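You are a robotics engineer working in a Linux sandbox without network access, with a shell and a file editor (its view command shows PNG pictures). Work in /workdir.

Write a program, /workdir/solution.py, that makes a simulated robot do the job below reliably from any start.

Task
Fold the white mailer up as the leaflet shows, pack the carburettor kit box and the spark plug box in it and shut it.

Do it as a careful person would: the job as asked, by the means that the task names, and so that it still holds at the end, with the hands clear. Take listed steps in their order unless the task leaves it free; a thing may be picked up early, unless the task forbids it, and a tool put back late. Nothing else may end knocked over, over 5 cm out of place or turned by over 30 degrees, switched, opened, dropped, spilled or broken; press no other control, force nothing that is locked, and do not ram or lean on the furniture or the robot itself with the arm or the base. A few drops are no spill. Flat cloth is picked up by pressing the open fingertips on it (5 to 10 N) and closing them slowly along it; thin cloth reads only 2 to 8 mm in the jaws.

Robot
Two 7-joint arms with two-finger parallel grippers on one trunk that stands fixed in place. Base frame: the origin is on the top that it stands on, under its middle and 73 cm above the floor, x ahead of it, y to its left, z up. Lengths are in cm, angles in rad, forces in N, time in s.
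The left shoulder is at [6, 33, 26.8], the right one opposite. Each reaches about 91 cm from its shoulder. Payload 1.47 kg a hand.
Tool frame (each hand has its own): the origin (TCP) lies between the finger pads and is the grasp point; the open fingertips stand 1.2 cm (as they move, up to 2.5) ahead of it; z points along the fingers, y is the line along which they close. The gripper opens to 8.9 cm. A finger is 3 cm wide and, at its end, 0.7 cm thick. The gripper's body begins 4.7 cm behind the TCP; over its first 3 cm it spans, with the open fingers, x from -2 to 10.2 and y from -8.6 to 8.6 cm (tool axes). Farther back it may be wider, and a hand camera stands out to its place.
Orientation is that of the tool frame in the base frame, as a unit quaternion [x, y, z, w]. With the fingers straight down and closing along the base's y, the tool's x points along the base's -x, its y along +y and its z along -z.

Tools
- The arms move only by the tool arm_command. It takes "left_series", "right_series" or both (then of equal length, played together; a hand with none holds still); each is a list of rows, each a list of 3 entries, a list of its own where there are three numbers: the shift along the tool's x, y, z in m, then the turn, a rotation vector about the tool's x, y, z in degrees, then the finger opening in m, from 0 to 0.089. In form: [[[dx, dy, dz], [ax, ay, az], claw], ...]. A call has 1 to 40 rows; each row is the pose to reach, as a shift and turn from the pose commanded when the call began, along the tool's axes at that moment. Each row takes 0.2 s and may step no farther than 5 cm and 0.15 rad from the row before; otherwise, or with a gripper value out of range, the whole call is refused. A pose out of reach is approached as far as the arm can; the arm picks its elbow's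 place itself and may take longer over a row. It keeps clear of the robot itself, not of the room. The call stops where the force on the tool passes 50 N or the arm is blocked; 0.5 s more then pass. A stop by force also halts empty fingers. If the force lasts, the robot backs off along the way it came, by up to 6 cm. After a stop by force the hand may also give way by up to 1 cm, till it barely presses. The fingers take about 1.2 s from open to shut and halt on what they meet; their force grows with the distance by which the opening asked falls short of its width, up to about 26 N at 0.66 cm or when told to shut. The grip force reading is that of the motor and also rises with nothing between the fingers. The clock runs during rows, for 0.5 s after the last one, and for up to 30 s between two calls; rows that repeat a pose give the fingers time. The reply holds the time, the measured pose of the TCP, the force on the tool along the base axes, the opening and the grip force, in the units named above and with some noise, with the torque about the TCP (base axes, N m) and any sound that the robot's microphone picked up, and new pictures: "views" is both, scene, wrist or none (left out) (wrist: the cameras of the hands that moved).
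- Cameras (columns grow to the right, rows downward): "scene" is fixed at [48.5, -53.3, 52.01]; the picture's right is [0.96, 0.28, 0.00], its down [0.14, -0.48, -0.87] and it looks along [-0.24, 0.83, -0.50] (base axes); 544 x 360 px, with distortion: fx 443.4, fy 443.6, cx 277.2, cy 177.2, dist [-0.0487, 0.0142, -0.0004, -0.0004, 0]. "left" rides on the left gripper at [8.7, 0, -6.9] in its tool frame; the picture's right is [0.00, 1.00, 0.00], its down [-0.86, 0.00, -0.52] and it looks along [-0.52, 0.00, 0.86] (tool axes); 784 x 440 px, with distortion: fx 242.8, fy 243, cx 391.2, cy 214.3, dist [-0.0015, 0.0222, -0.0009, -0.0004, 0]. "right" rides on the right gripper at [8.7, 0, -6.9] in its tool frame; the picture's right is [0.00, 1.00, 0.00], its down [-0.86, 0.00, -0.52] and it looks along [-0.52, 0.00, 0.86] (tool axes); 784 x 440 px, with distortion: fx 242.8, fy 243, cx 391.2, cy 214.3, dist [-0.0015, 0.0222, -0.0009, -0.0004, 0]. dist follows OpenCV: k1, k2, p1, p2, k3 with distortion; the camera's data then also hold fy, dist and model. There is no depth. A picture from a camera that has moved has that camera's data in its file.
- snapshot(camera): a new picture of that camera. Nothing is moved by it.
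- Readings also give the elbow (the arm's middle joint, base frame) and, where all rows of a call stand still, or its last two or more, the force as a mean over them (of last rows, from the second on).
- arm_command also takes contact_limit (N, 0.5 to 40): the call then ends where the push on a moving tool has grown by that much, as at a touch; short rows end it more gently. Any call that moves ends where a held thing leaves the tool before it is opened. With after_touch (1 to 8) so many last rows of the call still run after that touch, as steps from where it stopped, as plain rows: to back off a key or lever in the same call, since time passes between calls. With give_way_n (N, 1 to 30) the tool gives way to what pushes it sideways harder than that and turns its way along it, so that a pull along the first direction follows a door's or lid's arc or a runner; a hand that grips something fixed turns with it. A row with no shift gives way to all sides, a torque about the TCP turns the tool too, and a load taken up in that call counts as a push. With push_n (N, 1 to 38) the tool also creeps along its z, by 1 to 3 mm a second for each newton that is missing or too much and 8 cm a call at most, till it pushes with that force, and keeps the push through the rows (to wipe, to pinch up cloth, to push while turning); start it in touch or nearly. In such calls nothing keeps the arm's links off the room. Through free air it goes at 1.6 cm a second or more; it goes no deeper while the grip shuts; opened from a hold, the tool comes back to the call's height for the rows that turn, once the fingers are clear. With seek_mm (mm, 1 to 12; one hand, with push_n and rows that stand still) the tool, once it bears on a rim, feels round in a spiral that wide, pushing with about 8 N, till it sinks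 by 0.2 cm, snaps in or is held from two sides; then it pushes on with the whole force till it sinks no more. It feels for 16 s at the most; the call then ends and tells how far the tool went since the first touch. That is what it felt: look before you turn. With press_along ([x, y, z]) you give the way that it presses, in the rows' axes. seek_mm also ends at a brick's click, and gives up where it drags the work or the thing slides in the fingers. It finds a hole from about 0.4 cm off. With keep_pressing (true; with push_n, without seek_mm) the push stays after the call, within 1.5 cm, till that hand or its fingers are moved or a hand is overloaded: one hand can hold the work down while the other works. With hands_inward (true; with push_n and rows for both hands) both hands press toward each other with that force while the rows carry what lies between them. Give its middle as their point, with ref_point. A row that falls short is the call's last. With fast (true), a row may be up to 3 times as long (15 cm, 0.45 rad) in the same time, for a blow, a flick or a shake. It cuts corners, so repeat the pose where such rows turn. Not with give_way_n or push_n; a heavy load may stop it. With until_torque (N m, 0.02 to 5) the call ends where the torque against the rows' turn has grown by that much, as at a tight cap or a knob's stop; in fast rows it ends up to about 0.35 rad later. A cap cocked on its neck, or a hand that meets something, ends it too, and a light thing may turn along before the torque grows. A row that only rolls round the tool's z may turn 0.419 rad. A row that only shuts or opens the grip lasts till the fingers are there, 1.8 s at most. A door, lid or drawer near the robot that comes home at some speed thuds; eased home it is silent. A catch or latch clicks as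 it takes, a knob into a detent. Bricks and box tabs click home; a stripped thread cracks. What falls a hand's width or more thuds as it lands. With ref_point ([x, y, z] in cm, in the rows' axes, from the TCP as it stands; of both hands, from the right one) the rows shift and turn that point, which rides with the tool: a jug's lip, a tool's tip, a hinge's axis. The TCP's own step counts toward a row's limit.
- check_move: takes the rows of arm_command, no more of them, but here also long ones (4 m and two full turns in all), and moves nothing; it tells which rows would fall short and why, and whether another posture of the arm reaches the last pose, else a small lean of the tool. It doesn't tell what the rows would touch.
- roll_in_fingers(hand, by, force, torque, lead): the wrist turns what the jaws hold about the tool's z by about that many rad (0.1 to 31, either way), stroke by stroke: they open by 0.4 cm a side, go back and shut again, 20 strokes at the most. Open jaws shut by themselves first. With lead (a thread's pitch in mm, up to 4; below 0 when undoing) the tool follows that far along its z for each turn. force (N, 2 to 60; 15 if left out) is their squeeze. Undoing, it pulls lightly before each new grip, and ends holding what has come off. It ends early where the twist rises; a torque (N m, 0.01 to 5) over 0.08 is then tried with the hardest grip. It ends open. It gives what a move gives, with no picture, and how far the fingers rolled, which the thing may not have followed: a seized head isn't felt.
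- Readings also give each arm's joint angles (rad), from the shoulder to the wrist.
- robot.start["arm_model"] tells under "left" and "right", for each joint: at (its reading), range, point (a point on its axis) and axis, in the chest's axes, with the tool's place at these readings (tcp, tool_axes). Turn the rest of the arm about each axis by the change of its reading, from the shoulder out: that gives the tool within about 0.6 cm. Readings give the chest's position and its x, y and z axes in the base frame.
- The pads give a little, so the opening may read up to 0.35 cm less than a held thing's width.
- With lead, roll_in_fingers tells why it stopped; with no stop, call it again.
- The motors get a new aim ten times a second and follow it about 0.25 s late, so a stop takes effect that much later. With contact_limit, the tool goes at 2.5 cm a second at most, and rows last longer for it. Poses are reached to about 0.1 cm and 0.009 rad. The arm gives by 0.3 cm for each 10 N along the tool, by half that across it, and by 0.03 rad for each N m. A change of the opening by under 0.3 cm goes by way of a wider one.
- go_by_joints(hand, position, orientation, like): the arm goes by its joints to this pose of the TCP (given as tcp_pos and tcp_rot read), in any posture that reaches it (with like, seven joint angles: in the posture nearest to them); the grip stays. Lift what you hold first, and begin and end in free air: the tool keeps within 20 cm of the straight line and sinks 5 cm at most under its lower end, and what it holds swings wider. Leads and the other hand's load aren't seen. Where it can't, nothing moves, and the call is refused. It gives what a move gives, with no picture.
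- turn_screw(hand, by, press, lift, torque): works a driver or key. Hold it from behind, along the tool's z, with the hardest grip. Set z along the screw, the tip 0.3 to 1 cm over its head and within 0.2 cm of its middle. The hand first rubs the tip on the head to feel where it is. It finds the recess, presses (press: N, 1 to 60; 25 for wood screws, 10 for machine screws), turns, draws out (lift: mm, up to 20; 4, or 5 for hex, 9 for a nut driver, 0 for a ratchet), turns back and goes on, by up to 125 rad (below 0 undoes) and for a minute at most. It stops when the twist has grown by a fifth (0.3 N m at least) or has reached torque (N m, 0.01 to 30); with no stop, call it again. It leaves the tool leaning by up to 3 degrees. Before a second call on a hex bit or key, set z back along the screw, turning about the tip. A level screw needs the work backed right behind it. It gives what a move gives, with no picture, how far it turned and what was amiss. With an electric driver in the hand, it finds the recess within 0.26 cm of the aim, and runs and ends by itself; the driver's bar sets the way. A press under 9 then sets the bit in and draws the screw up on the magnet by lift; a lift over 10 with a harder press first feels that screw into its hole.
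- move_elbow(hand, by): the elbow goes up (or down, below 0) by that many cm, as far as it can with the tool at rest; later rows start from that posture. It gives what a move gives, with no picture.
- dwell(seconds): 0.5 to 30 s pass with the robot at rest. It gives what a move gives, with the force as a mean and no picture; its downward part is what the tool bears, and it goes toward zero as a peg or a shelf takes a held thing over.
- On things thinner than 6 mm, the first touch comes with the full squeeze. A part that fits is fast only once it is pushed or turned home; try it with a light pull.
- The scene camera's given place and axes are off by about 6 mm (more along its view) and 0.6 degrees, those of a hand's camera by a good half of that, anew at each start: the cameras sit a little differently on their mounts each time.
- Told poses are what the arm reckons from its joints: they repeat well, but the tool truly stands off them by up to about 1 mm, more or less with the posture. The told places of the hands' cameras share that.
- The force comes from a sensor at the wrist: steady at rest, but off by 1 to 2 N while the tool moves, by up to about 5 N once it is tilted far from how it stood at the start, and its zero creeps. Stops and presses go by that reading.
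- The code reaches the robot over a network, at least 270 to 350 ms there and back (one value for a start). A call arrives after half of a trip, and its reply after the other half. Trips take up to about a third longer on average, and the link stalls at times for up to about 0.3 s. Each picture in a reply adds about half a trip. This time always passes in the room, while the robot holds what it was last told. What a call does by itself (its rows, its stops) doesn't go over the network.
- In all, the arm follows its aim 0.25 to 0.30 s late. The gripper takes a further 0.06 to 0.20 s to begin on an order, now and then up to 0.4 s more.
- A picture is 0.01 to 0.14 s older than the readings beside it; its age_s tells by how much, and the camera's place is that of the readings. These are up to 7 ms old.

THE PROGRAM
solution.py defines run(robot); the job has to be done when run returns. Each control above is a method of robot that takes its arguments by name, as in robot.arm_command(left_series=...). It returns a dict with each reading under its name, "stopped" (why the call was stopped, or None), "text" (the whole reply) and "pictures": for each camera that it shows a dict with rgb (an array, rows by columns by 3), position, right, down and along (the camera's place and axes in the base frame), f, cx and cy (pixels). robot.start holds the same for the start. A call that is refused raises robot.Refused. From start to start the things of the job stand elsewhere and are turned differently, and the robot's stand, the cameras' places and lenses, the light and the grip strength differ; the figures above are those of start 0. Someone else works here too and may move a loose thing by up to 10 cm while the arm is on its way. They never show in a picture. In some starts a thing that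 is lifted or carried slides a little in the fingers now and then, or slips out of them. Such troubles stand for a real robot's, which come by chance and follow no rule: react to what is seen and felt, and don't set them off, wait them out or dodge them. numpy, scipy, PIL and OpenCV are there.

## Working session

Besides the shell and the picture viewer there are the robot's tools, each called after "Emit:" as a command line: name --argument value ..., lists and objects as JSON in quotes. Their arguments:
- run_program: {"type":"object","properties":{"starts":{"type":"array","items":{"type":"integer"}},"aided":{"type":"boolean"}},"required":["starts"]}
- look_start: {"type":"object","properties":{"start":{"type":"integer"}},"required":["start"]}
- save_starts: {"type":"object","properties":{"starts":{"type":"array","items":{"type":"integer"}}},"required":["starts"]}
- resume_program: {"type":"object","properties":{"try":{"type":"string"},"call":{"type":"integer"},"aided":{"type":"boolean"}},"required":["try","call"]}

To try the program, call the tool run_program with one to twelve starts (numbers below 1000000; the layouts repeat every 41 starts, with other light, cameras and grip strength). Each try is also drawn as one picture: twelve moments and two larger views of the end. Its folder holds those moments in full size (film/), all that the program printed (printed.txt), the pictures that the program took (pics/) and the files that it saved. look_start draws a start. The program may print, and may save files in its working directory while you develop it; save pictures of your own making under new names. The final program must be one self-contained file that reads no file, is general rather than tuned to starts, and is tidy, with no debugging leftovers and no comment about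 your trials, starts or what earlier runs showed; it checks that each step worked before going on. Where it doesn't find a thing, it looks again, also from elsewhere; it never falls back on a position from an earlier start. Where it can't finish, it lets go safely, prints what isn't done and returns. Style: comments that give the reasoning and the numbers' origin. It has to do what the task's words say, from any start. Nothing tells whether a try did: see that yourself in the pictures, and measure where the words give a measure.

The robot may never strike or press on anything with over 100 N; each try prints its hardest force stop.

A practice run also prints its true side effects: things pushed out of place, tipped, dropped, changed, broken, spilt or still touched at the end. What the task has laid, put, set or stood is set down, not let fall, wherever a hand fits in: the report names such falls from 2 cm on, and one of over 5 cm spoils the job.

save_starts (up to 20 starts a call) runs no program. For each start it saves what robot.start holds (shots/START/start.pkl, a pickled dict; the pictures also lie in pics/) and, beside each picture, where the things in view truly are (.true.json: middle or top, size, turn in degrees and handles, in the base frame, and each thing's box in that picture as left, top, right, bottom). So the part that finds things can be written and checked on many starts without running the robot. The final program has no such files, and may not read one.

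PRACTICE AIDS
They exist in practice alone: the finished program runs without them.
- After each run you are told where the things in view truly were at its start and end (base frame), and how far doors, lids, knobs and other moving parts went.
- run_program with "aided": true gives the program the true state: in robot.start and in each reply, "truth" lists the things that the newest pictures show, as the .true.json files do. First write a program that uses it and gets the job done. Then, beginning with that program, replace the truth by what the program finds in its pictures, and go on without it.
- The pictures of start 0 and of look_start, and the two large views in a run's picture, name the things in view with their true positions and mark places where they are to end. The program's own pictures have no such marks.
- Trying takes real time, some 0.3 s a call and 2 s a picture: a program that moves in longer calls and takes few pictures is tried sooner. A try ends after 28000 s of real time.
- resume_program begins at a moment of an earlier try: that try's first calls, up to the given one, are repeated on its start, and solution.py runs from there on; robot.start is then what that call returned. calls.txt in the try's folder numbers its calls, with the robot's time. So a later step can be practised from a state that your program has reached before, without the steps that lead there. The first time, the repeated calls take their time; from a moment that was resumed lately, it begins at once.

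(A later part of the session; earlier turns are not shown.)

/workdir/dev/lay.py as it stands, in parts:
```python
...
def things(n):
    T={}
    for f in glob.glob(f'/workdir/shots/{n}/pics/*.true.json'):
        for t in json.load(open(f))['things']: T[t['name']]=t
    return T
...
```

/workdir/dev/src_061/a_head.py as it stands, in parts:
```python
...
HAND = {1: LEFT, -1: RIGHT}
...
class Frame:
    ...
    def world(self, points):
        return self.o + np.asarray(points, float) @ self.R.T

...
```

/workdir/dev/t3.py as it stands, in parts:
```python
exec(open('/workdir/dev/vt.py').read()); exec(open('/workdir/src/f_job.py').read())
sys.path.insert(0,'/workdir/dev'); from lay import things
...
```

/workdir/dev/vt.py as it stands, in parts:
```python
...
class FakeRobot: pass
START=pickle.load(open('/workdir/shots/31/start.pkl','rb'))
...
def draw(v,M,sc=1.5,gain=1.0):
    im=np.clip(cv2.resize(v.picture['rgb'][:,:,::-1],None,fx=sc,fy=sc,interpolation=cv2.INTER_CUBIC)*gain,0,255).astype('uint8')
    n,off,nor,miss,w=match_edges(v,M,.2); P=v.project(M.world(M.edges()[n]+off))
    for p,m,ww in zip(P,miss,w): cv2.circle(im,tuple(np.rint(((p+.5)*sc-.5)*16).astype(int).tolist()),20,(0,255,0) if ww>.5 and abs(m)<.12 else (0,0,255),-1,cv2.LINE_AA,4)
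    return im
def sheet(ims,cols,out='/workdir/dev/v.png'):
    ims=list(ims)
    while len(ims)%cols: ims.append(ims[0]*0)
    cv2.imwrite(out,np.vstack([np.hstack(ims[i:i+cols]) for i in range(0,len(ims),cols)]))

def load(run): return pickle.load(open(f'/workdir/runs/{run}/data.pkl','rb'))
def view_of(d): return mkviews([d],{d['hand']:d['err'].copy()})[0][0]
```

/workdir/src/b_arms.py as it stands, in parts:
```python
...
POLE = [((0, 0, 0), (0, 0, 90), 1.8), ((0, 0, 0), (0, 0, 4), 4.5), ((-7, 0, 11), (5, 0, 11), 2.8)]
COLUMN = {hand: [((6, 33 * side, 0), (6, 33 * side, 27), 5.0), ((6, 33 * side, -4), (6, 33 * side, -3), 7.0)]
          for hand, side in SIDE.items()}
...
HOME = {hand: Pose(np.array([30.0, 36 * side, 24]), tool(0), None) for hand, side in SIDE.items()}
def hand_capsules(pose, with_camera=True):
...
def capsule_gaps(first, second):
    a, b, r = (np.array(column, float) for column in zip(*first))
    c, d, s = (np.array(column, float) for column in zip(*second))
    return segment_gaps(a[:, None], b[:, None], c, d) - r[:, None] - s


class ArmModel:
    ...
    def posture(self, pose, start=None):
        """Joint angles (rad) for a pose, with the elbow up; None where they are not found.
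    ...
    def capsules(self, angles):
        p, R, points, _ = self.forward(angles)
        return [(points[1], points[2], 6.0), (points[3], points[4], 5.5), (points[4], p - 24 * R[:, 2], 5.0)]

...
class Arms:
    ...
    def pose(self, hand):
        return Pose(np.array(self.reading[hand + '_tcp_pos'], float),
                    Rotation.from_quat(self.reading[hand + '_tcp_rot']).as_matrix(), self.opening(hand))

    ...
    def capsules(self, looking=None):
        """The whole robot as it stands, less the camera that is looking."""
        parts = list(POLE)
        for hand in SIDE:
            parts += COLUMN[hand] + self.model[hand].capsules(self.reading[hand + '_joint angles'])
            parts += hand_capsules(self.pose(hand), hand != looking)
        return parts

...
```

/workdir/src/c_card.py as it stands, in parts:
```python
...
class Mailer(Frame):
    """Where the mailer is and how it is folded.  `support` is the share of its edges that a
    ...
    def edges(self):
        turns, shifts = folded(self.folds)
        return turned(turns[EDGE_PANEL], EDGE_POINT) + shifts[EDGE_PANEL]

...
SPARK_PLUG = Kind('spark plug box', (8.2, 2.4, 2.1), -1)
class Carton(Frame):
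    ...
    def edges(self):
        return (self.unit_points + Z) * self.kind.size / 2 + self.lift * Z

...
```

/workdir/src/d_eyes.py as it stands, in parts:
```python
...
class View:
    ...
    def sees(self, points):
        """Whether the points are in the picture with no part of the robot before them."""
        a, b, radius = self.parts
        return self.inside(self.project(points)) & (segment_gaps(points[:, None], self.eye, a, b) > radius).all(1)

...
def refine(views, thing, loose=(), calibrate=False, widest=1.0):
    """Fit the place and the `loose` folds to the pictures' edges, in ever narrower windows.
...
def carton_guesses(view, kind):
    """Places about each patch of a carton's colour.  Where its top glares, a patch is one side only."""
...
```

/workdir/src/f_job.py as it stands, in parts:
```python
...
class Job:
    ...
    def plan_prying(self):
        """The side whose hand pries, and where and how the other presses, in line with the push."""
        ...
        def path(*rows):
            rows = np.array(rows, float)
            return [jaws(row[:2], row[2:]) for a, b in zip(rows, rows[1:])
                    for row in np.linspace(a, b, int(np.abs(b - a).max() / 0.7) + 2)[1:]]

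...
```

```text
truly, at the end (base frame, cm): white mailer middle [26.6, 1.1, 0.2], turned 112.0 degrees; white mailer right front ear middle [26.1, 10.7, 3.3], turned to 89.5 degrees (shut 90.0, open 0.0); white mailer right wall top middle [23.2, 9.5, 6.4], turned to 92.5 degrees (shut 90.0, open 0.0); white mailer right inner wall middle [23.3, 9.2, 3.4], turned to 87.9 degrees (shut 90.0, open 0.0); white mailer right outer wall middle [23.1, 9.8, 3.3], turned to 89.8 degrees (shut 90.0, open 0.0); white mailer right back ear middle [20.5, 8.4, 3.2], turned to 89.5 degrees (shut 90.0, open 0.0); white mailer tuck flap middle [21.8, -0.8, 19.2], turned to 1.2 degrees (shut 90.0, open 0.0); white mailer front wall middle [31.6, 3.1, 3.3], turned to 85.0 degrees (shut 90.0, open 0.0); white mailer left lid wing middle [25.7, -10.6, 11.4], turned to 0.3 degrees (shut 90.0, open 0.0); white mailer right lid wing middle [17.8, 8.9, 11.4], turned to 0.2 degrees (shut 90.0, open 0.0); white mailer lid middle [21.8, -0.8, 11.5], turned to 0.2 degrees (shut 90.0, open 0.0); white mailer back wall middle [21.8, -0.8, 3.3], turned to 89.8 degrees (shut 90.0, open 0.0); white mailer left wall top middle [29.9, -7.2, 6.4], turned to 94.5 degrees (shut 90.0, open 0.0); white mailer left inner wall middle [29.8, -6.9, 3.3], turned to 84.8 degrees (shut 90.0, open 0.0); white mailer left outer wall middle [30.1, -7.6, 3.3], turned to 89.6 degrees (shut 90.0, open 0.0)
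truly, parts that move: white mailer right front ear turns from 90 (shut) to 0 (open) degrees: -0 at the start, -0 to 168 on the way, 89.5 at the end; white mailer front wall turns from 90 (shut) to 0 (open) degrees: 0 at the start, -24.3 to 112 on the way, 85 at the end; white mailer right wall top turns from 90 (shut) to 0 (open) degrees: -0 at the start, -0 to 99 on the way, 92.5 at the end; white mailer right outer wall turns from 90 (shut) to 0 (open) degrees: -0 at the start, -0.1 to 90.5 on the way, 89.8 at the end; white mailer right inner wall turns from 90 (shut) to 0 (open) degrees: -0 at the start, -0 to 109.2 on the way, 87.9 at the end; white mailer left front ear turns from 90 (shut) to 0 (open) degrees: -0 at the start, -0 to 168 on the way, 89.4 at the end; white mailer right back ear turns from 90 (shut) to 0 (open) degrees: 0 at the start, -0.2 to 169.7 on the way, 89.5 at the end; white mailer right lid wing turns from 90 (shut) to 0 (open) degrees: 0 at the start, 0 to 0.3 on the way, 0.2 at the end
20 survey sup 0.83 at [15.6, 7.8] 62 err u0.19 v0.01 y-0.1
{'carb': [0.3, -0.1], 'spar': [-0.1, 0.2]}
67 pry_front_wall sup 0.89 at [15.6, 7.8] 62 err u0.22 v-0.03 y-0.2 front=0/0
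91 grip_front_wall sup 0.76 at [24.8, 3.8] 95 err u-0.00 v-0.11 y0.4 front=53/53
96 crease_walls sup 0.67 at [26.9, 12.1] 160 err u-0.01 v-0.01 y0.0
116 regrip_front_wall sup 0.68 at [26.4, 1.2] 111 err u-0.01 v0.03 y0.3 front=59/58 back=72/72
122 hold_front_upright sup 0.57 at [26.3, 1.3] 111 err u0.06 v-0.05 y0.1 back=73/73
130 clasp_ears sup 0.73 at [26.3, 1.2] 111 err u-0.01 v0.05 y0.1 back=69/69 fe-=91/97
134 clasp_ears sup 0.77 at [26.5, 1.4] 112 err u-0.08 v-0.15 y-0.4 back=88/89
140 first_side sup 0.71 at [26.3, -2.8] 67 err u0.03 v-0.17 y-0.6 front=88/88 back=89/89
168 second_side sup 0.55 at [26.3, 1.0] 112 err u-0.15 v0.05 y-0.1 front=87/88 back=90/90 t+=90/95 i+=90/86
191 second_side sup 0.72 at [26.1, 1.0] 112 err u-0.02 v-0.17 y0.1 i+=90/87 t-=90/94 i-=90/85
203 put_in sup 0.80 at [26.1, 1.0] 112 err u-0.09 v-0.25 y0.2 lid=-5/-0 i+=90/87 t-=90/94 i-=90/85
218 put_in sup 0.70 at [26.1, 1.0] 112 err u-0.06 v-0.11 y0.0 lid=15/-0 i+=90/87 t-=90/94 i-=90/85
227 crease_tuck sup 0.66 at [26.3, 0.8] 112 err u-0.03 v-0.23 y0.5 lid=10/-0 i+=90/87 t-=90/94
232 crease_tuck sup 0.76 at [26.6, 1.1] 112 err u-0.14 v-0.18 y-0.5 lid=15/-0 tuck=0/0 t-=90/94 i-=90/85
FAILED in crease_tuck 233 the tuck is not in the fingers

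start 40: the program ran to its end; ended at 663 s after 264 calls; force stops 0; side effects: none; picture: runs/063_start40/film.png
truly, at the start (base frame, cm): white mailer middle [20.3, 5.5, 0.2], turned 62.0 degrees; carburettor kit box middle [18.9, 32.7, 0.9], turned 99.0 degrees; white mailer inside top [20.0, 5.7, 0.3], turned 62.0 degrees; spark plug box middle [18.1, -20.9, 1.1], turned -115.0 degrees; blue t-shirt middle [1.7, 70.3, 4.8], its own corners (two of the hem, then the upper outer ends) [[-7.7, 69.4, 0.8], [2.8, 72.2, 0.6], [-6.3, 57.4, 1.6], [-5.2, 76.2, 0.5]], the middle of its top edge [12.7, 67.0, 0.9], 12% lying open; washing basket middle [2.5, 68.0, 4.3], turned 90.0 degrees; white mailer front wall middle [27.6, 1.6, 0.2], turned to 0.0 degrees (shut 90.0, open 0.0); white mailer right front ear middle [32.8, 11.6, 0.2], turned to -0.0 degrees (shut 90.0, open 0.0); white mailer left front ear middle [22.3, -8.3, 0.2], turned to -0.0 degrees (shut 90.0, open 0.0); white mailer right outer wall middle [26.2, 16.6, 0.2], turned to -0.0 degrees (shut 90.0, open 0.0); white mailer right wall top middle [27.8, 19.6, 0.2], turned to -0.0 degrees (shut 90.0, open 0.0); white mailer right inner wall middle [29.4, 22.6, 0.2], turned to -0.0 degrees (shut 90.0, open 0.0); white mailer left outer wall middle [14.5, -5.5, 0.2], turned to -0.0 degrees (shut 90.0, open 0.0); white mailer left wall top middle [12.9, -8.6, 0.2], turned to -0.0 degrees (shut 90.0, open 0.0)
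truly, at the end (base frame, cm): white mailer left wall top middle [27.3, -12.5, 6.4], turned to 93.7 degrees (shut 90.0, open 0.0); white mailer left outer wall middle [27.3, -12.8, 3.3], turned to 89.6 degrees (shut 90.0, open 0.0); white mailer left front ear middle [30.5, -12.4, 3.4], turned to 89.4 degrees (shut 90.0, open 0.0); white mailer left lid wing middle [27.1, -11.7, 3.9], turned to 89.0 degrees (shut 90.0, open 0.0); white mailer left inner wall middle [27.3, -12.1, 3.3], turned to 85.7 degrees (shut 90.0, open 0.0); white mailer right wall top middle [26.8, 5.5, 6.5], turned to 90.7 degrees (shut 90.0, open 0.0); white mailer right outer wall middle [26.8, 5.9, 3.3], turned to 89.6 degrees (shut 90.0, open 0.0); white mailer right front ear middle [30.0, 5.6, 3.4], turned to 89.4 degrees (shut 90.0, open 0.0); white mailer lid middle [27.0, -3.5, 6.2], turned to 91.4 degrees (shut 90.0, open 0.0); white mailer right inner wall middle [26.8, 5.2, 3.4], turned to 88.8 degrees (shut 90.0, open 0.0); white mailer right lid wing middle [26.7, 4.8, 3.9], turned to 88.9 degrees (shut 90.0, open 0.0); white mailer tuck flap middle [31.9, -3.3, 3.2], turned to 88.0 degrees (shut 90.0, open 0.0); white mailer front wall middle [32.5, -3.3, 3.3], turned to 84.6 degrees (shut 90.0, open 0.0); white mailer back wall middle [22.0, -3.6, 3.3], turned to 91.2 degrees (shut 90.0, open 0.0)
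truly, parts that move: white mailer front wall turns from 90 (shut) to 0 (open) degrees: 0 at the start, -23.3 to 111.3 on the way, 84.6 at the end; white mailer right front ear turns from 90 (shut) to 0 (open) degrees: -0 at the start, -0 to 170.6 on the way, 89.4 at the end; white mailer left front ear turns from 90 (shut) to 0 (open) degrees: -0 at the start, -0 to 166.9 on the way, 89.4 at the end; white mailer right outer wall turns from 90 (shut) to 0 (open) degrees: -0 at the start, -0.1 to 90.6 on the way, 89.6 at the end; white mailer right wall top turns from 90 (shut) to 0 (open) degrees: -0 at the start, -0 to 99 on the way, 90.7 at the end; white mailer right inner wall turns from 90 (shut) to 0 (open) degrees: -0 at the start, -0 to 109.3 on the way, 88.8 at the end; white mailer left outer wall turns from 90 (shut) to 0 (open) degrees: -0 at the start, -2.3 to 90.5 on the way, 89.6 at the end; white mailer left wall top turns from 90 (shut) to 0 (open) degrees: -0 at the start, -0 to 98.3 on the way, 93.7 at the end
20 survey sup 0.92 at [20.3, 5.5] 62 err u0.07 v-0.09 y0.0
{'carb': [0.1, -0.3], 'spar': [-0.1, -0.0]}
54 pry_front_wall sup 0.95 at [20.4, 5.5] 62 err u-0.02 v-0.15 y-0.0 front=-0/0
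78 grip_front_wall sup 0.77 at [24.9, 3.9] 96 err u-0.09 v-0.09 y-0.3 front=53/54
83 crease_walls sup 0.77 at [26.9, 12.0] 160 err u-0.00 v0.05 y-0.3
103 regrip_front_wall sup 0.73 at [26.5, 1.1] 112 err u-0.07 v0.02 y-0.5 front=58/58 back=73/73
109 hold_front_upright sup 0.75 at [26.4, 1.1] 111 err u-0.07 v-0.05 y0.3 back=74/74
117 clasp_ears sup 0.82 at [26.4, 1.1] 111 err u-0.12 v0.01 y0.2 back=69/69 fe-=92/94
121 clasp_ears sup 0.89 at [26.6, 1.2] 112 err u-0.06 v-0.09 y-0.4 back=88/88
127 first_side sup 0.66 at [26.4, -2.8] 67 err u-0.02 v-0.23 y-0.4 front=87/88 back=88/88
! 138 ['dtogether:1513', 'roll_flap:1290'] ['stopped in row 20 (left hand): the held thing left the tool; the commanded pose is now the measured one']
! 155 ['dtogether:1513', 'latch:1316'] ['stopped in row 8 (left hand): the held thing left the tool; the commanded pose is now the measured one']
168 second_side sup 0.67 at [26.5, 1.0] 112 err u-0.14 v-0.08 y-0.1 front=87/88 back=88/88 t+=90/95 i+=90/86
191 second_side sup 0.83 at [26.4, 0.9] 112 err u-0.10 v-0.17 y-0.4 i+=90/87 t-=90/95 i-=90/85
203 put_in sup 0.84 at [26.4, 0.9] 112 err u-0.16 v-0.23 y-0.3 lid=-5/-0 i+=90/87 t-=90/95 i-=90/85
218 put_in sup 0.75 at [26.4, 0.9] 112 err u-0.14 v-0.04 y-0.5 lid=-4/-0 i+=90/87 t-=90/95 i-=90/85
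227 crease_tuck sup 0.83 at [26.6, 0.7] 111 err u-0.16 v-0.19 y0.6 lid=-1/-0 t-=90/95
232 crease_tuck sup 0.87 at [26.6, 0.9] 112 err u-0.23 v-0.17 y-0.5 lid=1/-0 tuck=0/0 t-=90/95
244 enter_wings sup 0.65 at [27.4, 0.2] 91 err u-0.07 v-0.10 y-0.4 lid=6/7 tuck=41/39 t-=90/94 i-=90/85
262 shut_lid sup 0.80 at [27.0, -3.5] 92 err u-0.01 v-0.09 y-0.6 lid=91/91 t-=90/94
ALL DONE 662.9

start 6: the program ran to its end; ended at 608 s after 252 calls; force stops 0; side effects: none; picture: runs/063_start6/film.png
truly, at the start (base frame, cm): white mailer middle [15.7, -2.4, 0.2], turned 89.0 degrees; carburettor kit box middle [17.2, 30.4, 0.9], turned -77.0 degrees; white mailer inside top [15.3, -2.4, 0.3], turned 89.0 degrees; spark plug box middle [22.5, -37.8, 1.1], turned 66.0 degrees; white mailer right front ear middle [24.0, 8.7, 0.2], turned to -0.0 degrees (shut 90.0, open 0.0); white mailer front wall middle [23.9, -2.6, 0.2], turned to 0.0 degrees (shut 90.0, open 0.0); white mailer left front ear middle [23.6, -13.8, 0.2], turned to -0.0 degrees (shut 90.0, open 0.0); white mailer right outer wall middle [15.9, 10.1, 0.2], turned to -0.0 degrees (shut 90.0, open 0.0); white mailer right wall top middle [16.0, 13.5, 0.2], turned to -0.0 degrees (shut 90.0, open 0.0); white mailer right inner wall middle [16.0, 16.9, 0.2], turned to -0.0 degrees (shut 90.0, open 0.0); white mailer left inner wall middle [15.3, -21.8, 0.2], turned to -0.0 degrees (shut 90.0, open 0.0); white mailer left wall top middle [15.4, -18.4, 0.2], turned to -0.0 degrees (shut 90.0, open 0.0); white mailer left outer wall middle [15.4, -14.9, 0.2], turned to -0.0 degrees (shut 90.0, open 0.0); white mailer right back ear middle [7.7, 9.0, 0.2], turned to 0.0 degrees (shut 90.0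, open 0.0); white mailer back wall middle [7.4, -2.3, 0.2], turned to -0.0 degrees (shut 90.0, open 0.0); white mailer left back ear middle [7.3, -13.5, 0.2], turned to 0.0 degrees (shut 90.0, open 0.0)
truly, at the end (base frame, cm): white mailer left wall top middle [27.3, -12.5, 6.4], turned to 93.2 degrees (shut 90.0, open 0.0); white mailer left outer wall middle [27.3, -12.8, 3.3], turned to 89.6 degrees (shut 90.0, open 0.0); white mailer left front ear middle [30.4, -12.4, 3.4], turned to 89.4 degrees (shut 90.0, open 0.0); white mailer left lid wing middle [27.1, -11.7, 3.9], turned to 89.0 degrees (shut 90.0, open 0.0); white mailer left inner wall middle [27.3, -12.1, 3.4], turned to 86.2 degrees (shut 90.0, open 0.0); white mailer right wall top middle [26.9, 5.6, 6.5], turned to 90.8 degrees (shut 90.0, open 0.0); white mailer right outer wall middle [26.9, 5.9, 3.3], turned to 89.6 degrees (shut 90.0, open 0.0); white mailer right front ear middle [30.1, 5.6, 3.4], turned to 89.4 degrees (shut 90.0, open 0.0); white mailer lid middle [27.1, -3.5, 6.2], turned to 91.4 degrees (shut 90.0, open 0.0); white mailer right inner wall middle [26.9, 5.2, 3.4], turned to 88.7 degrees (shut 90.0, open 0.0); white mailer right lid wing middle [26.8, 4.8, 3.9], turned to 88.9 degrees (shut 90.0, open 0.0); white mailer front wall middle [32.5, -3.4, 3.3], turned to 84.5 degrees (shut 90.0, open 0.0); white mailer tuck flap middle [32.0, -3.4, 3.2], turned to 88.0 degrees (shut 90.0, open 0.0); white mailer back wall middle [22.0, -3.6, 3.3], turned to 91.2 degrees (shut 90.0, open 0.0); washing basket middle [-2.5, 58.0, 4.3], turned 90.0 degrees
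truly, parts that move: white mailer right front ear turns from 90 (shut) to 0 (open) degrees: -0 at the start, -0 to 163.5 on the way, 89.4 at the end; white mailer front wall turns from 90 (shut) to 0 (open) degrees: 0 at the start, -21.5 to 111.7 on the way, 84.5 at the end; white mailer left front ear turns from 90 (shut) to 0 (open) degrees: -0 at the start, -0 to 167.4 on the way, 89.4 at the end; white mailer right outer wall turns from 90 (shut) to 0 (open) degrees: -0 at the start, -0.1 to 90.5 on the way, 89.6 at the end; white mailer right wall top turns from 90 (shut) to 0 (open) degrees: -0 at the start, -0 to 98.9 on the way, 90.8 at the end; white mailer right inner wall turns from 90 (shut) to 0 (open) degrees: -0 at the start, -0 to 109.5 on the way, 88.7 at the end; white mailer left inner wall turns from 90 (shut) to 0 (open) degrees: -0 at the start, -0 to 109.4 on the way, 86.2 at the end; white mailer left wall top turns from 90 (shut) to 0 (open) degrees: -0 at the start, -0 to 95.7 on the way, 93.2 at the end
20 survey sup 0.85 at [15.7, -2.4] 89 err u-0.08 v-0.06 y0.0
{'carb': [-0.1, 0.1], 'spar': [-0.0, -0.0]}
54 pry_front_wall sup 0.92 at [15.7, -2.4] 89 err u-0.09 v0.09 y0.1 front=-0/0
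72 crease_walls sup 0.81 at [26.9, 11.9] 160 err u-0.08 v0.07 y-0.1
92 regrip_front_wall sup 0.69 at [26.7, 1.2] 111 err u-0.17 v0.03 y0.5 front=57/58 back=71/71
98 hold_front_upright sup 0.81 at [26.5, 1.2] 111 err u-0.18 v-0.05 y0.3 back=72/72
106 clasp_ears sup 0.83 at [26.5, 1.1] 111 err u-0.12 v-0.01 y0.4 back=69/69 fe-=94/95
110 clasp_ears sup 0.73 at [26.8, 1.3] 112 err u-0.20 v-0.26 y0.2 back=90/89
116 first_side sup 0.75 at [26.3, -2.8] 66 err u-0.12 v-0.01 y0.7 front=88/88 back=89/89
155 second_side sup 0.71 at [26.6, 1.0] 112 err u-0.10 v0.03 y0.0 front=87/87 back=89/90 t+=90/94 i+=90/86
178 second_side sup 0.72 at [26.6, 1.0] 112 err u-0.10 v0.09 y0.3 i+=90/87 t-=90/94 i-=90/86
190 put_in sup 0.82 at [26.6, 1.0] 112 err u-0.01 v0.13 y0.1 lid=-2/0 i+=90/87 t-=90/94 i-=90/86
205 put_in sup 0.73 at [26.6, 1.0] 112 err u-0.15 v-0.02 y-0.2 lid=-1/0 i+=90/87 t-=90/94 i-=90/86
214 crease_tuck sup 0.78 at [26.7, 0.9] 112 err u-0.06 v0.09 y0.1 lid=1/0 i+=90/87 t-=90/94
219 crease_tuck sup 0.88 at [26.7, 1.1] 112 err u-0.02 v0.05 y0.3 lid=5/0 tuck=7/0 t-=90/94
231 enter_wings sup 0.60 at [27.0, -0.1] 90 err u0.02 v0.04 y-0.2 lid=8/8 tuck=39/38 t-=90/94 i-=90/85
! 239 ['dtogether:1513', 'shut_lid:1442'] ['stopped in row 18 (right hand): the held thing left the tool; the commanded pose is now the measured one']
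250 shut_lid sup 0.75 at [27.1, -3.5] 91 err u-0.07 v0.07 y-0.3 lid=92/91 t-=90/93 i-=90/86
ALL DONE 607.5
```

```bash
cd /workdir/runs; echo S0; tail -7 063_start0/log.txt | cut -c1-330; echo S8; tail -3 063_start8/log.txt | cut -c1-250; echo S32; tail -4 063_start32/log.txt | cut -c1-500; echo S17; grep -A8 '== clasp' 063_start17/log.txt | cut -c1-10 >/dev/null; sed -n '/== clasp/,$p' 063_start17/log.txt | cut -c1-170 | tail -22
```

```text
S0
47 122.7 pry_front_wall:1093 grip_front_wall:1115 l[37.3, 9.12, 14.6] F[0.4, 0.0, 0.2] w8.88 q4=2.351 q7=-1.175 el[9.0, 31.0, 56.0] []
48 124.8 dtogether:1513 pry_front_wall:1093 l[37.28, 9.19, 14.59] F[0.2, 0.2, 0.1] w3.21 q4=2.353 q7=-1.175 el[8.0, 31.0, 56.0] ["left joints allow a turn about the tool's z of: [1.745, -4.189]"]
49 126.4 dtogether:1513 press:1015 r[20.61, 12.57, 5.78] F[0.3, -0.3, 0.0] w0.0 q4=2.19 q7=0.443 el[9.0, -19.0, 53.0] ["right joints allow a turn about the tool's z of: [3.142, -3.665]"]
50 128.5 dtogether:1513 press:1016 r[20.64, 12.57, 3.5] F[0.2, -0.2, 0.1] w0.0 q4=2.19 q7=0.482 el[9.0, -18.0, 52.0] ["right joints allow a turn about the tool's z of: [3.142, -3.665]"]
51 130.5 dtogether:1513 press:1020 r[20.64, 12.62, 2.68] F[-0.7, -2.9, 5.9] w0.0 q4=2.185 q7=0.496 el[9.0, -17.0, 52.0] ["right joints allow a turn about the tool's z of: [3.142, -3.84]"]
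52 132.1 dtogether:1513 press:1020 r[20.64, 12.64, 2.61] F[-2.4, -6.4, 15.2] w0.0 q4=2.185 q7=0.499 el[9.0, -17.0, 52.0] ["right joints allow a turn about the tool's z of: [3.142, -3.84]"]
53 133.5 dtogether:1513 press:1020 r[20.66, 12.78, 2.72] F[-0.5, -1.3, 2.2] w0.0 q4=2.18 q7=0.501 el[9.0, -17.0, 52.0] ["right joints allow a turn about the tool's z of: [3.142, -3.84]", 'stops so far: 1, the hardest at 50 N', 'stopped in row 3 (right hand): the force on the tool passed its limit at 50 N (the readings are from a
S8
44 110.4 dtogether:1513 home:794 r[30.06, -35.97, 24.02] F[-0.2, 0.0, -0.2] w8.89 q4=2.679 q7=-0.113 el[-12.0, -31.0, 50.0] ["right joints allow a turn about the tool's z of: [4.538, -4.363]"]
== grip_front_wall 44 110.4
45 112.3 pry_front_wall:1092 grip_front_wall:1115 r[30.06, -35.97, 24.02] F[-0.1, -0.1, -0.2] w8.89 q4=2.679 q7=-0.113 el[-12.0, -31.0, 50.0] []
S32
34 87.2 dtogether:1513 pick:903 l[15.7, -4.82, 12.0] F[0.4, 0.8, 2.9] w4.35 q4=2.061 q7=-0.047 el[9.0, 22.0, 54.0] ["left joints allow a turn about the tool's z of: [2.967, -3.142]"]
35 91.9 dtogether:1513 pick:904 l[15.17, -1.85, 3.16] F[0.2, 0.7, 3.0] w4.35 q4=2.234 q7=-0.024 el[10.0, 19.0, 53.0] ["left joints allow a turn about the tool's z of: [3.142, -3.491]"]
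36 93.6 dtogether:1513 pick:905 l[15.25, -1.95, 3.27] F[0.3, 0.5, 2.9] w2.4 q4=2.231 q7=-0.021 el[10.0, 19.0, 53.0] ["left joints allow a turn about the tool's z of: [3.142, -3.491]"]
37 100.6 dtogether:1513 park:947 l[26.79, -31.98, 4.17] F[-1.2, -0.3, -1.8] w2.4 q4=1.283 q7=1.379 el[15.0, 8.0, 41.0] ['left hand out of reach, approached as far as the arm can: row 30 (row 30: the arm would meet the other arm; short by 1.3 cm and 0.087 rad)', "left joints allow a turn about the tool's z of: [5.061, -1.745]"]
S17
89 236.4 dtogether:1513 fold_ears:1219 r[31.99, -4.01, 5.14] F[-0.7, -0.7, 0.3] w0.0 q4=2.592 q7=-0.38 el[11.0, -28.0, 56.0] ["right joints allow a turn about the tool's 
90 239.2 dwell:314 fold_ears:1220  []
91 242.1 dtogether:1513 fold_ears:1221 r[34.84, -13.76, 6.59] F[0.4, 0.1, -0.5] w0.0 q4=2.553 q7=-1.051 el[15.0, -31.0, 55.0] ["right joints allow a turn about the tool's
92 243.7 dtogether:1513 clasp_ears:1232 r[32.08, -20.12, 14.81] F[0.0, -0.1, 0.0] w0.0 q4=2.677 q7=-0.763 el[3.0, -36.0, 56.0] ["right joints allow a turn about the tool'
95 250.0 dtogether:1513 clasp_ears:1236 r[29.56, -7.37, 5.44] F[0.0, -0.6, 0.1] w0.29 q4=2.386 q7=0.286 el[14.0, -27.0, 55.0] ["right joints allow a turn about the tool's
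96 254.1 dtogether:1513 clasp_ears:1243 r[30.66, -6.94, 4.04] F[-1.1, -0.8, 6.4] w0.33 q4=2.349 q7=0.284 el[15.0, -26.0, 54.0] ["right joints allow a turn about the tool'
99 258.6 dtogether:1513 clasp_ears:1243 r[31.0, -6.94, 3.75] F[-2.7, -0.1, 3.0] w0.33 q4=2.335 q7=0.276 el[16.0, -26.0, 54.0] ["right joints allow a turn about the tool's
102 262.8 dtogether:1513 let_go:1252 l[28.33, 12.91, 13.33] F[0.0, 0.4, 0.3] w2.48 q4=3.007 q7=-1.19 el[-9.0, 37.0, 52.0] ["left joints allow a turn about the tool's z of
== first_side 102 262.8
103 265.0 dtogether:1513 first_side:1326 l[33.98, 24.08, 20.0] F[0.1, 0.1, 0.3] w0.0 q4=2.683 q7=-0.59 el[-8.0, 30.0, 53.0] ["left joints allow a turn about the tool's z 
104 267.8 dtogether:1513 carry:1056 r[23.2, -11.34, 3.71] F[1.1, -0.4, 2.8] w0.29 q4=2.794 q7=0.663 el[7.0, -31.0, 56.0] ["right joints allow a turn about the tool's z of
105 269.9 dtogether:1513 first_side:1328 l[31.76, 18.03, 14.83] F[0.7, 0.8, 0.6] w0.0 q4=2.676 q7=-0.813 el[2.0, 32.0, 56.0] ["left joints allow a turn about the tool's z
108 276.4 dtogether:1513 fold_ears:1217 l[27.04, 4.43, 4.65] F[1.8, 1.0, -0.1] w0.0 q4=2.419 q7=-0.07 el[15.0, 27.0, 55.0] ["left joints allow a turn about the tool's z o
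109 279.5 dwell:314 fold_ears:1218  []
110 286.4 dtogether:1513 fold_ears:1219 l[31.61, 2.52, 5.07] F[0.1, 1.7, 0.7] w0.0 q4=2.576 q7=-0.333 el[12.0, 28.0, 56.0] ["left joints allow a turn about the tool's z o
111 289.2 dwell:314 fold_ears:1220  []
112 292.1 dtogether:1513 fold_ears:1221 l[34.66, 12.15, 6.63] F[0.7, 0.9, 0.6] w0.0 q4=2.555 q7=-1.021 el[15.0, 32.0, 55.0] ["left joints allow a turn about the tool's z 
113 294.0 dtogether:1513 raise_flap:1270 l[38.61, 21.27, 2.82] F[0.8, 1.1, 0.6] w0.0 q4=2.428 q7=-1.121 el[20.0, 34.0, 53.0] ["left joints allow a turn about the tool's z
114 295.0 dtogether:1513 raise_flap:1271 r[22.95, -11.76, 3.89] F[0.3, 0.0, -0.2] w0.29 q4=2.864 q7=0.503 el[6.0, -32.0, 57.0] ["right joints allow a turn about the tool'
115 296.1 dtogether:1513 raise_flap:1272 l[37.01, 17.57, 2.8] F[1.0, 1.5, 0.4] w0.0 q4=2.489 q7=-1.101 el[19.0, 33.0, 54.0] ["left joints allow a turn about the tool's z 
116 297.7 dtogether:1513 raise_flap:1273 l[36.85, 17.26, 3.86] F[1.1, 1.5, 0.2] w0.0 q4=2.499 q7=-1.077 el[18.0, 33.0, 54.0] r[23.07, -11.35, 3.68] F[-1.4, -0.6, 2.1] w0.
117 301.0 dtogether:1513 raise_flap:1274 l[34.57, 8.2, 13.01] F[4.0, 9.8, 1.3] w0.0 q4=2.58 q7=-0.777 el[8.0, 32.0, 57.0] ["left joints allow a turn about the tool's z of
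```

```bash
cd /workdir/runs; sed -n '/== pack/,/== crease_tuck/p' 063_start24/log.txt | sed 's/dtogether:1513 //; s/q4.*el\[[^]]*\]//; s/"[a-z]* joints allow[^"]*"//' | cut -c1-200 | tail -42; for s in 0 1 17 24 26 27 30 35 40 6; do echo -n "$s: "; grep 'press:1020' 063_start$s/log.txt | grep -o 'F\[[^]]*\]' | tr '\n' ' '; echo; done
```

```text
192 476.3 pick:905 l[26.19, 49.92, 3.16] F[-0.3, 0.1, -0.1] w4.72  []
193 481.7 put_in:987 l[24.12, 17.19, 11.31] F[0.2, -0.3, -0.3] w4.72  []
195 484.6 put_in:990 l[25.04, 2.4, 11.36] F[-0.3, 0.1, -0.3] w4.72  []
196 488.1 put_in:992 l[25.0, 2.46, 4.88] F[0.0, 0.2, -0.2] w4.72  []
197 490.0 set_down:922 l[25.03, 2.49, 3.44] F[0.2, 0.4, 1.2] w4.72  [, "stopped in row 1 (left hand): the force on the tool changed by as much as was asked; the commanded pose now lies on the row's li
198 492.1 set_down:923 l[25.03, 2.49, 3.44] F[-0.2, -0.1, -0.1] w6.0  []
199 494.6 put_in:994 l[30.31, 4.56, 13.99] F[0.2, -0.4, 0.0] w8.88  []
201 497.3 home:794 put_in:996 l[30.0, 36.07, 23.99] F[0.2, -0.4, -0.3] w8.88  []
202 499.2 pick:895 put_in:984 r[30.77, -33.95, 17.51] F[-0.5, -0.1, -0.8] w8.88  []
203 500.7 pick:896 r[29.41, -33.92, 11.85] F[-0.6, 0.2, -0.3] w8.88  []
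205 503.7 pick:903 r[29.41, -33.93, 11.87] F[-0.5, 0.1, -0.3] w4.44  []
206 508.4 pick:904 r[26.13, -34.02, 3.16] F[-0.6, 0.1, -0.5] w4.44  []
207 510.1 pick:905 r[26.24, -33.98, 3.28] F[-0.6, 0.3, -0.8] w0.0  []
208 512.3 pick:910 r[26.23, -33.99, 3.27] F[-0.4, 0.0, -1.1] w4.37  []
209 513.8 pick:912 r[29.95, -33.99, 14.34] F[-0.9, 0.1, -0.6] w4.37  []
210 515.6 home:794 pick:913 r[30.01, -35.97, 24.0] F[-0.4, 0.1, -0.7] w4.37  []
211 517.3 home:794 r[30.03, -35.96, 24.0] F[-0.6, 0.3, -0.5] w8.83  []
212 518.5 seek_carton:835 pick:914 l[30.07, 36.0, 24.01] F[0.0, 0.2, -0.1] w8.88  []
214 520.2 home:794 seek_carton:837 l[30.07, 36.0, 24.01] F[0.2, 0.4, -0.1] w8.88  []
215 521.4 seek_carton:835 pick:914 r[30.03, -35.96, 24.0] F[-0.6, 0.4, -1.0] w8.83  []
217 523.5 home:794 seek_carton:837 r[30.03, -35.96, 24.0] F[-0.5, 0.2, -0.8] w8.83  []
218 527.6 seek_carton:835 pick:914 l[31.99, 46.02, 24.0] F[0.5, 0.1, -0.3] w8.88  []
220 532.3 home:794 seek_carton:837 l[29.99, 36.0, 23.97] F[0.4, 0.4, -0.1] w8.88  []
221 536.4 seek_carton:835 pick:914 r[32.02, -45.96, 23.97] F[-0.3, 0.5, -0.5] w8.83  []
223 541.3 home:794 seek_carton:837 r[30.01, -35.92, 23.98] F[-0.3, 0.4, -0.7] w8.83  []
224 545.5 seek_carton:835 pick:914 l[30.02, 20.01, 23.99] F[0.4, 0.0, -0.4] w8.88  []
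226 550.5 home:794 seek_carton:837 l[29.99, 36.01, 23.96] F[0.1, -0.4, -0.5] w8.88  []
227 554.6 seek_carton:835 pick:914 r[30.02, -19.91, 24.05] F[-0.3, 0.4, -0.7] w8.83  []
229 559.6 home:794 seek_carton:837 r[30.03, -35.96, 24.0] F[-0.5, 0.3, -0.6] w8.83  []
230 562.5 pick:895 put_in:984 r[34.28, -28.02, 17.48] F[-0.4, 0.1, -0.7] w8.83  []
231 564.0 pick:896 r[32.88, -27.93, 11.79] F[-0.7, 0.3, -0.3] w8.83  []
233 567.5 pick:903 r[32.88, -27.94, 11.81] F[-0.2, 0.4, -0.6] w4.44  []
234 572.3 pick:904 r[29.57, -27.7, 3.17] F[-0.3, 0.0, -0.3] w4.44  []
235 574.5 pick:905 r[29.64, -27.66, 3.29] F[-0.2, 0.4, 0.1] w2.4  []
236 578.2 put_in:987 r[36.02, -12.48, 11.48] F[-0.3, 0.7, -1.2] w2.4  []
238 581.2 put_in:990 r[27.25, -2.76, 11.6] F[-0.2, 0.1, -1.0] w2.4  []
239 584.8 put_in:992 r[27.2, -2.71, 5.11] F[-0.4, 0.2, -1.0] w2.4  []
240 586.6 set_down:922 r[27.22, -2.68, 3.73] F[-0.8, 0.2, 0.1] w2.4  [, "stopped in row 1 (right hand): the force on the tool changed by as much as was asked; the commanded pose now lies on the row's 
241 588.7 set_down:923 r[27.28, -2.74, 3.76] F[0.0, 0.4, 0.4] w3.6  []
242 591.4 put_in:994 r[32.46, -0.67, 14.3] F[-0.2, 0.4, -0.8] w8.88  []
244 594.4 home:794 put_in:996 r[30.0, -35.98, 23.94] F[0.0, 0.3, -0.6] w8.88  []
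== crease_tuck 244 594.4
0: F[-0.7, -2.9, 5.9] F[-2.4, -6.4, 15.2] F[-0.5, -1.3, 2.2] 
1: F[-0.3, -2.5, 8.2] F[-2.5, -7.2, 19.3] F[-3.7, -9.8, 27.0] F[-0.4, -0.9, 7.7] F[-1.4, -2.8, 13.6] 
17: F[-2.9, -4.6, 15.4] F[-6.2, -9.9, 34.1] F[0.3, -2.5, 7.2] F[-1.8, -3.7, 15.1] 
24: F[-0.5, -2.1, 5.4] F[-0.4, -5.3, 15.7] F[-0.7, -8.7, 22.8] F[-0.9, -11.2, 27.4] F[-2.0, -1.6, 6.7] F[-2.8, -5.0, 14.6] 
26: F[-0.5, -1.7, 5.3] F[-0.6, -4.0, 13.3] F[-1.3, -8.5, 23.0] F[-1.9, -10.6, 27.1] F[0.0, -1.1, 7.2] F[-1.5, -3.1, 14.8] 
27: F[-2.7, -1.8, 8.9] F[-4.1, -5.3, 19.2] F[-5.6, -8.6, 27.1] F[-0.8, -1.4, 7.7] F[-3.0, -4.0, 15.8] 
30: F[0.4, -1.2, 6.1] F[-0.6, -4.9, 13.7] F[-2.7, -8.7, 22.9] F[-2.8, -9.4, 24.8] F[-1.5, -2.2, 8.4] F[-2.0, -3.2, 11.8] 
35: F[-1.4, 4.5, 13.3] F[-0.7, 8.5, 28.0] F[-1.5, -3.0, 9.0] F[-2.1, -4.1, 13.0] 
40: F[-3.9, 2.9, 12.1] F[-10.4, 7.7, 35.5] F[-0.6, -2.5, 8.4] F[-2.5, -4.8, 16.7] 
6: F[2.1, -3.3, 9.4] F[2.7, -10.1, 26.2] F[-0.9, -1.7, 7.8] F[-2.8, -4.5, 16.5] 
```

```bash
cd /workdir/dev; cat > t10.py <<'E'
exec(open('/workdir/dev/vt.py').read())
NM={'front':'front wall','back':'back wall','lid':'lid','tuck':'tuck flap'}
ims=[]
for run,look in (('063_start35',218),('063_start35',232),('063_start17',98)):
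    D=[d for d in load(run) if d.get('look') in(look,look-1)]
    V=[view_of(d) for d in D]; M=Mailer(*D[0]['expected']); L=D[0]['loose']
    F=refine(V,refine(V,M,L),L,widest=.4); print(run,look,{k:round(F.folds[k],1) for k in L},M.folds.get('lid'),F.support)
    ims+=[draw(v,F,1.0) for v in V]
sheet(ims,2)
E
python t10.py
```

```text
063_start35 218 {'lid': np.float64(14.5)} -4.670128927447863 0.69938076
063_start35 232 {'lid': np.float64(14.5), 'tuck': np.float64(0.3)} 10.163849040527262 0.75798655
063_start17 98 {'back': np.float64(85.4)} None 0.77317643
```

View /workdir/dev/v.png

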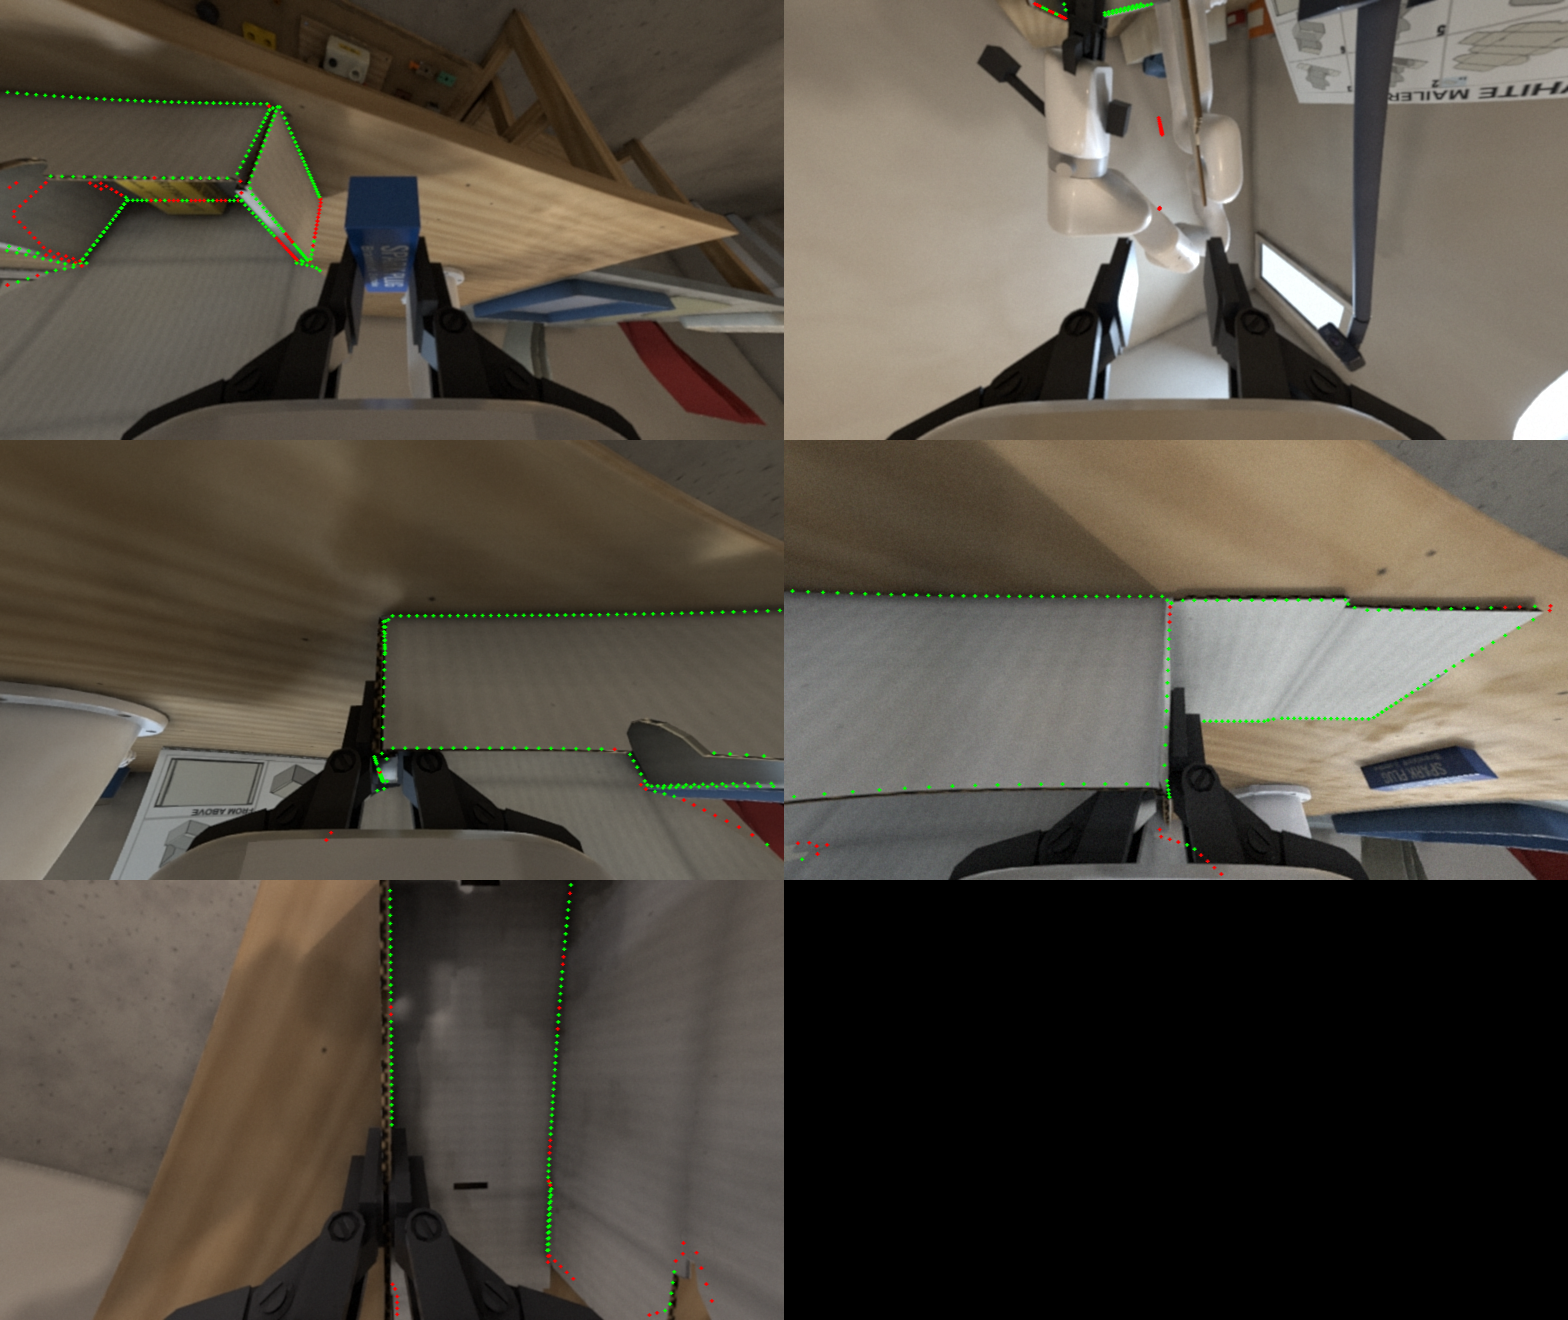

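```bash
cd /workdir/dev; cat > t11.py <<'E'
exec(open('/workdir/dev/vt.py').read()); exec(open('/workdir/src/f_job.py').read())
sys.path.insert(0,'/workdir/dev'); from lay import things
r=FakeRobot(); r.start=START
for n in (8,0,1,17,24,26,27,30,35,40,6,31,2):
    T=things(n); j=Job(r); t=T['white mailer']; j.mailer=Mailer(*t['centre'][:2],t['yaw'],{})
    e,side,hold,axes=j.plan_prying(); m=j.arms.model[HAND[-side]]; out=f'{n} {e:.2f}'
    for z in(12,1):
        p=j.mailer.pose(hold+z*Z,axes); q=m.posture(p)
        out+=f" | lim {min((q-m.limits[:,0]).min(),(m.limits[:,1]-q).min()):.2f} link-pole {capsule_gaps(m.capsules(q),POLE).min():.1f} link-col {capsule_gaps(m.capsules(q),COLUMN[HAND[side]]).min():.1f} hand-pole {capsule_gaps(hand_capsules(p),POLE).min():.1f} hand-col {capsule_gaps(hand_capsules(p),COLUMN[HAND[side]]).min():.1f}"
        if z==12:
            o=j.arms.model[HAND[side]]; qo=o.posture(HOME[HAND[side]]); out+=f" other {capsule_gaps(m.capsules(q)+hand_capsules(p),o.capsules(qo)+hand_capsules(HOME[HAND[side]]._replace(claw=8.9))).min():.1f}"
    print(out)
D=[d for d in load('063_start24') if d['call'] in(216,222,228)]
ims=[]
for d in D:
    v=view_of(d); G=list(carton_guesses(v,SPARK_PLUG)); print(d['call'],[(np.round(c.o[:2],1).tolist(),round(c.support,2),round(v.sees(c.world(c.edges())).mean(),2)) for c in (refine([v],g,widest=.6) for g in G)][:9])
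    ims.append(v.picture['rgb'][:,:,::-1])
sheet(ims[:2],2)
E
python t11.py | sed 's/np.float[0-9]*//g'
```

```text
8 0.20 | lim 1.06 link-pole 2.9 link-col 10.0 hand-pole 12.0 hand-col 6.1 other 5.4 | lim 1.03 link-pole 3.1 link-col 7.5 hand-pole 12.0 hand-col 6.1
0 0.21 | lim 1.01 link-pole 4.4 link-col 12.2 hand-pole 12.2 hand-col 10.5 other 10.2 | lim 0.97 link-pole 4.9 link-col 9.9 hand-pole 10.5 hand-col 10.0
1 0.24 | lim 0.60 link-pole 13.5 link-col 28.8 hand-pole 13.9 hand-col 21.1 other 19.6 | lim 0.54 link-pole 14.6 link-col 27.2 hand-pole 12.0 hand-col 21.1
17 0.19 | lim 0.29 link-pole 8.3 link-col 31.8 hand-pole 8.3 hand-col 27.7 other 24.2 | lim 0.31 link-pole 8.3 link-col 30.7 hand-pole 6.5 hand-col 27.7
24 0.15 | lim 0.82 link-pole 3.4 link-col 15.1 hand-pole 4.8 hand-col 10.2 other 9.5 | lim 0.87 link-pole 4.4 link-col 13.8 hand-pole 4.8 hand-col 10.2
26 0.16 | lim 1.04 link-pole 5.0 link-col 11.7 hand-pole 13.1 hand-col 10.0 other 6.6 | lim 1.01 link-pole 5.3 link-col 9.3 hand-pole 12.9 hand-col 9.5
27 0.28 | lim 0.58 link-pole 14.3 link-col 30.2 hand-pole 14.9 hand-col 22.2 other 21.4 | lim 0.51 link-pole 15.1 link-col 28.7 hand-pole 11.7 hand-col 22.2
30 0.23 | lim 0.79 link-pole 5.5 link-col 18.4 hand-pole 12.0 hand-col 6.6 other 5.6 | lim 0.79 link-pole 5.3 link-col 17.3 hand-pole 10.7 hand-col 6.6
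35 0.15 | lim 0.34 link-pole 5.2 link-col 30.7 hand-pole 4.7 hand-col 29.1 other 29.0 | lim 0.23 link-pole 5.2 link-col 29.5 hand-pole 1.5 hand-col 28.7
40 0.20 | lim 0.21 link-pole 24.9 link-col 49.8 hand-pole 14.8 hand-col 36.7 other 35.1 | lim 0.19 link-pole 22.3 link-col 45.5 hand-pole 12.6 hand-col 36.7
6 0.16 | lim 0.28 link-pole 4.4 link-col 31.8 hand-pole 4.5 hand-col 24.7 other 24.0 | lim 0.18 link-pole 4.4 link-col 30.4 hand-pole 1.6 hand-col 24.7
31 0.26 | lim 0.49 link-pole 12.3 link-col 29.7 hand-pole 11.5 hand-col 21.7 other 21.1 | lim 0.43 link-pole 12.9 link-col 28.1 hand-pole 9.2 hand-col 21.7
2 0.20 | lim 0.48 link-pole 13.7 link-col 31.0 hand-pole 12.6 hand-col 24.5 other 21.9 | lim 0.42 link-pole 14.2 link-col 29.5 hand-pole 10.6 hand-col 24.5
216 [([29.6, -27.4], (0.56), (1.0)), ([29.6, -27.4], (0.56), (1.0)), ([29.4, -28.3], (0.42), (1.0))]
222 [([29.3, -26.5], (0.25), (0.17)), ([28.0, -30.5], (0.29), (0.61)), ([29.7, -27.7], (0.38), (0.38))]
228 [([29.5, -27.9], (0.74), (1.0)), ([29.5, -27.9], (0.74), (1.0)), ([29.5, -27.4], (0.63), (1.0))]
```

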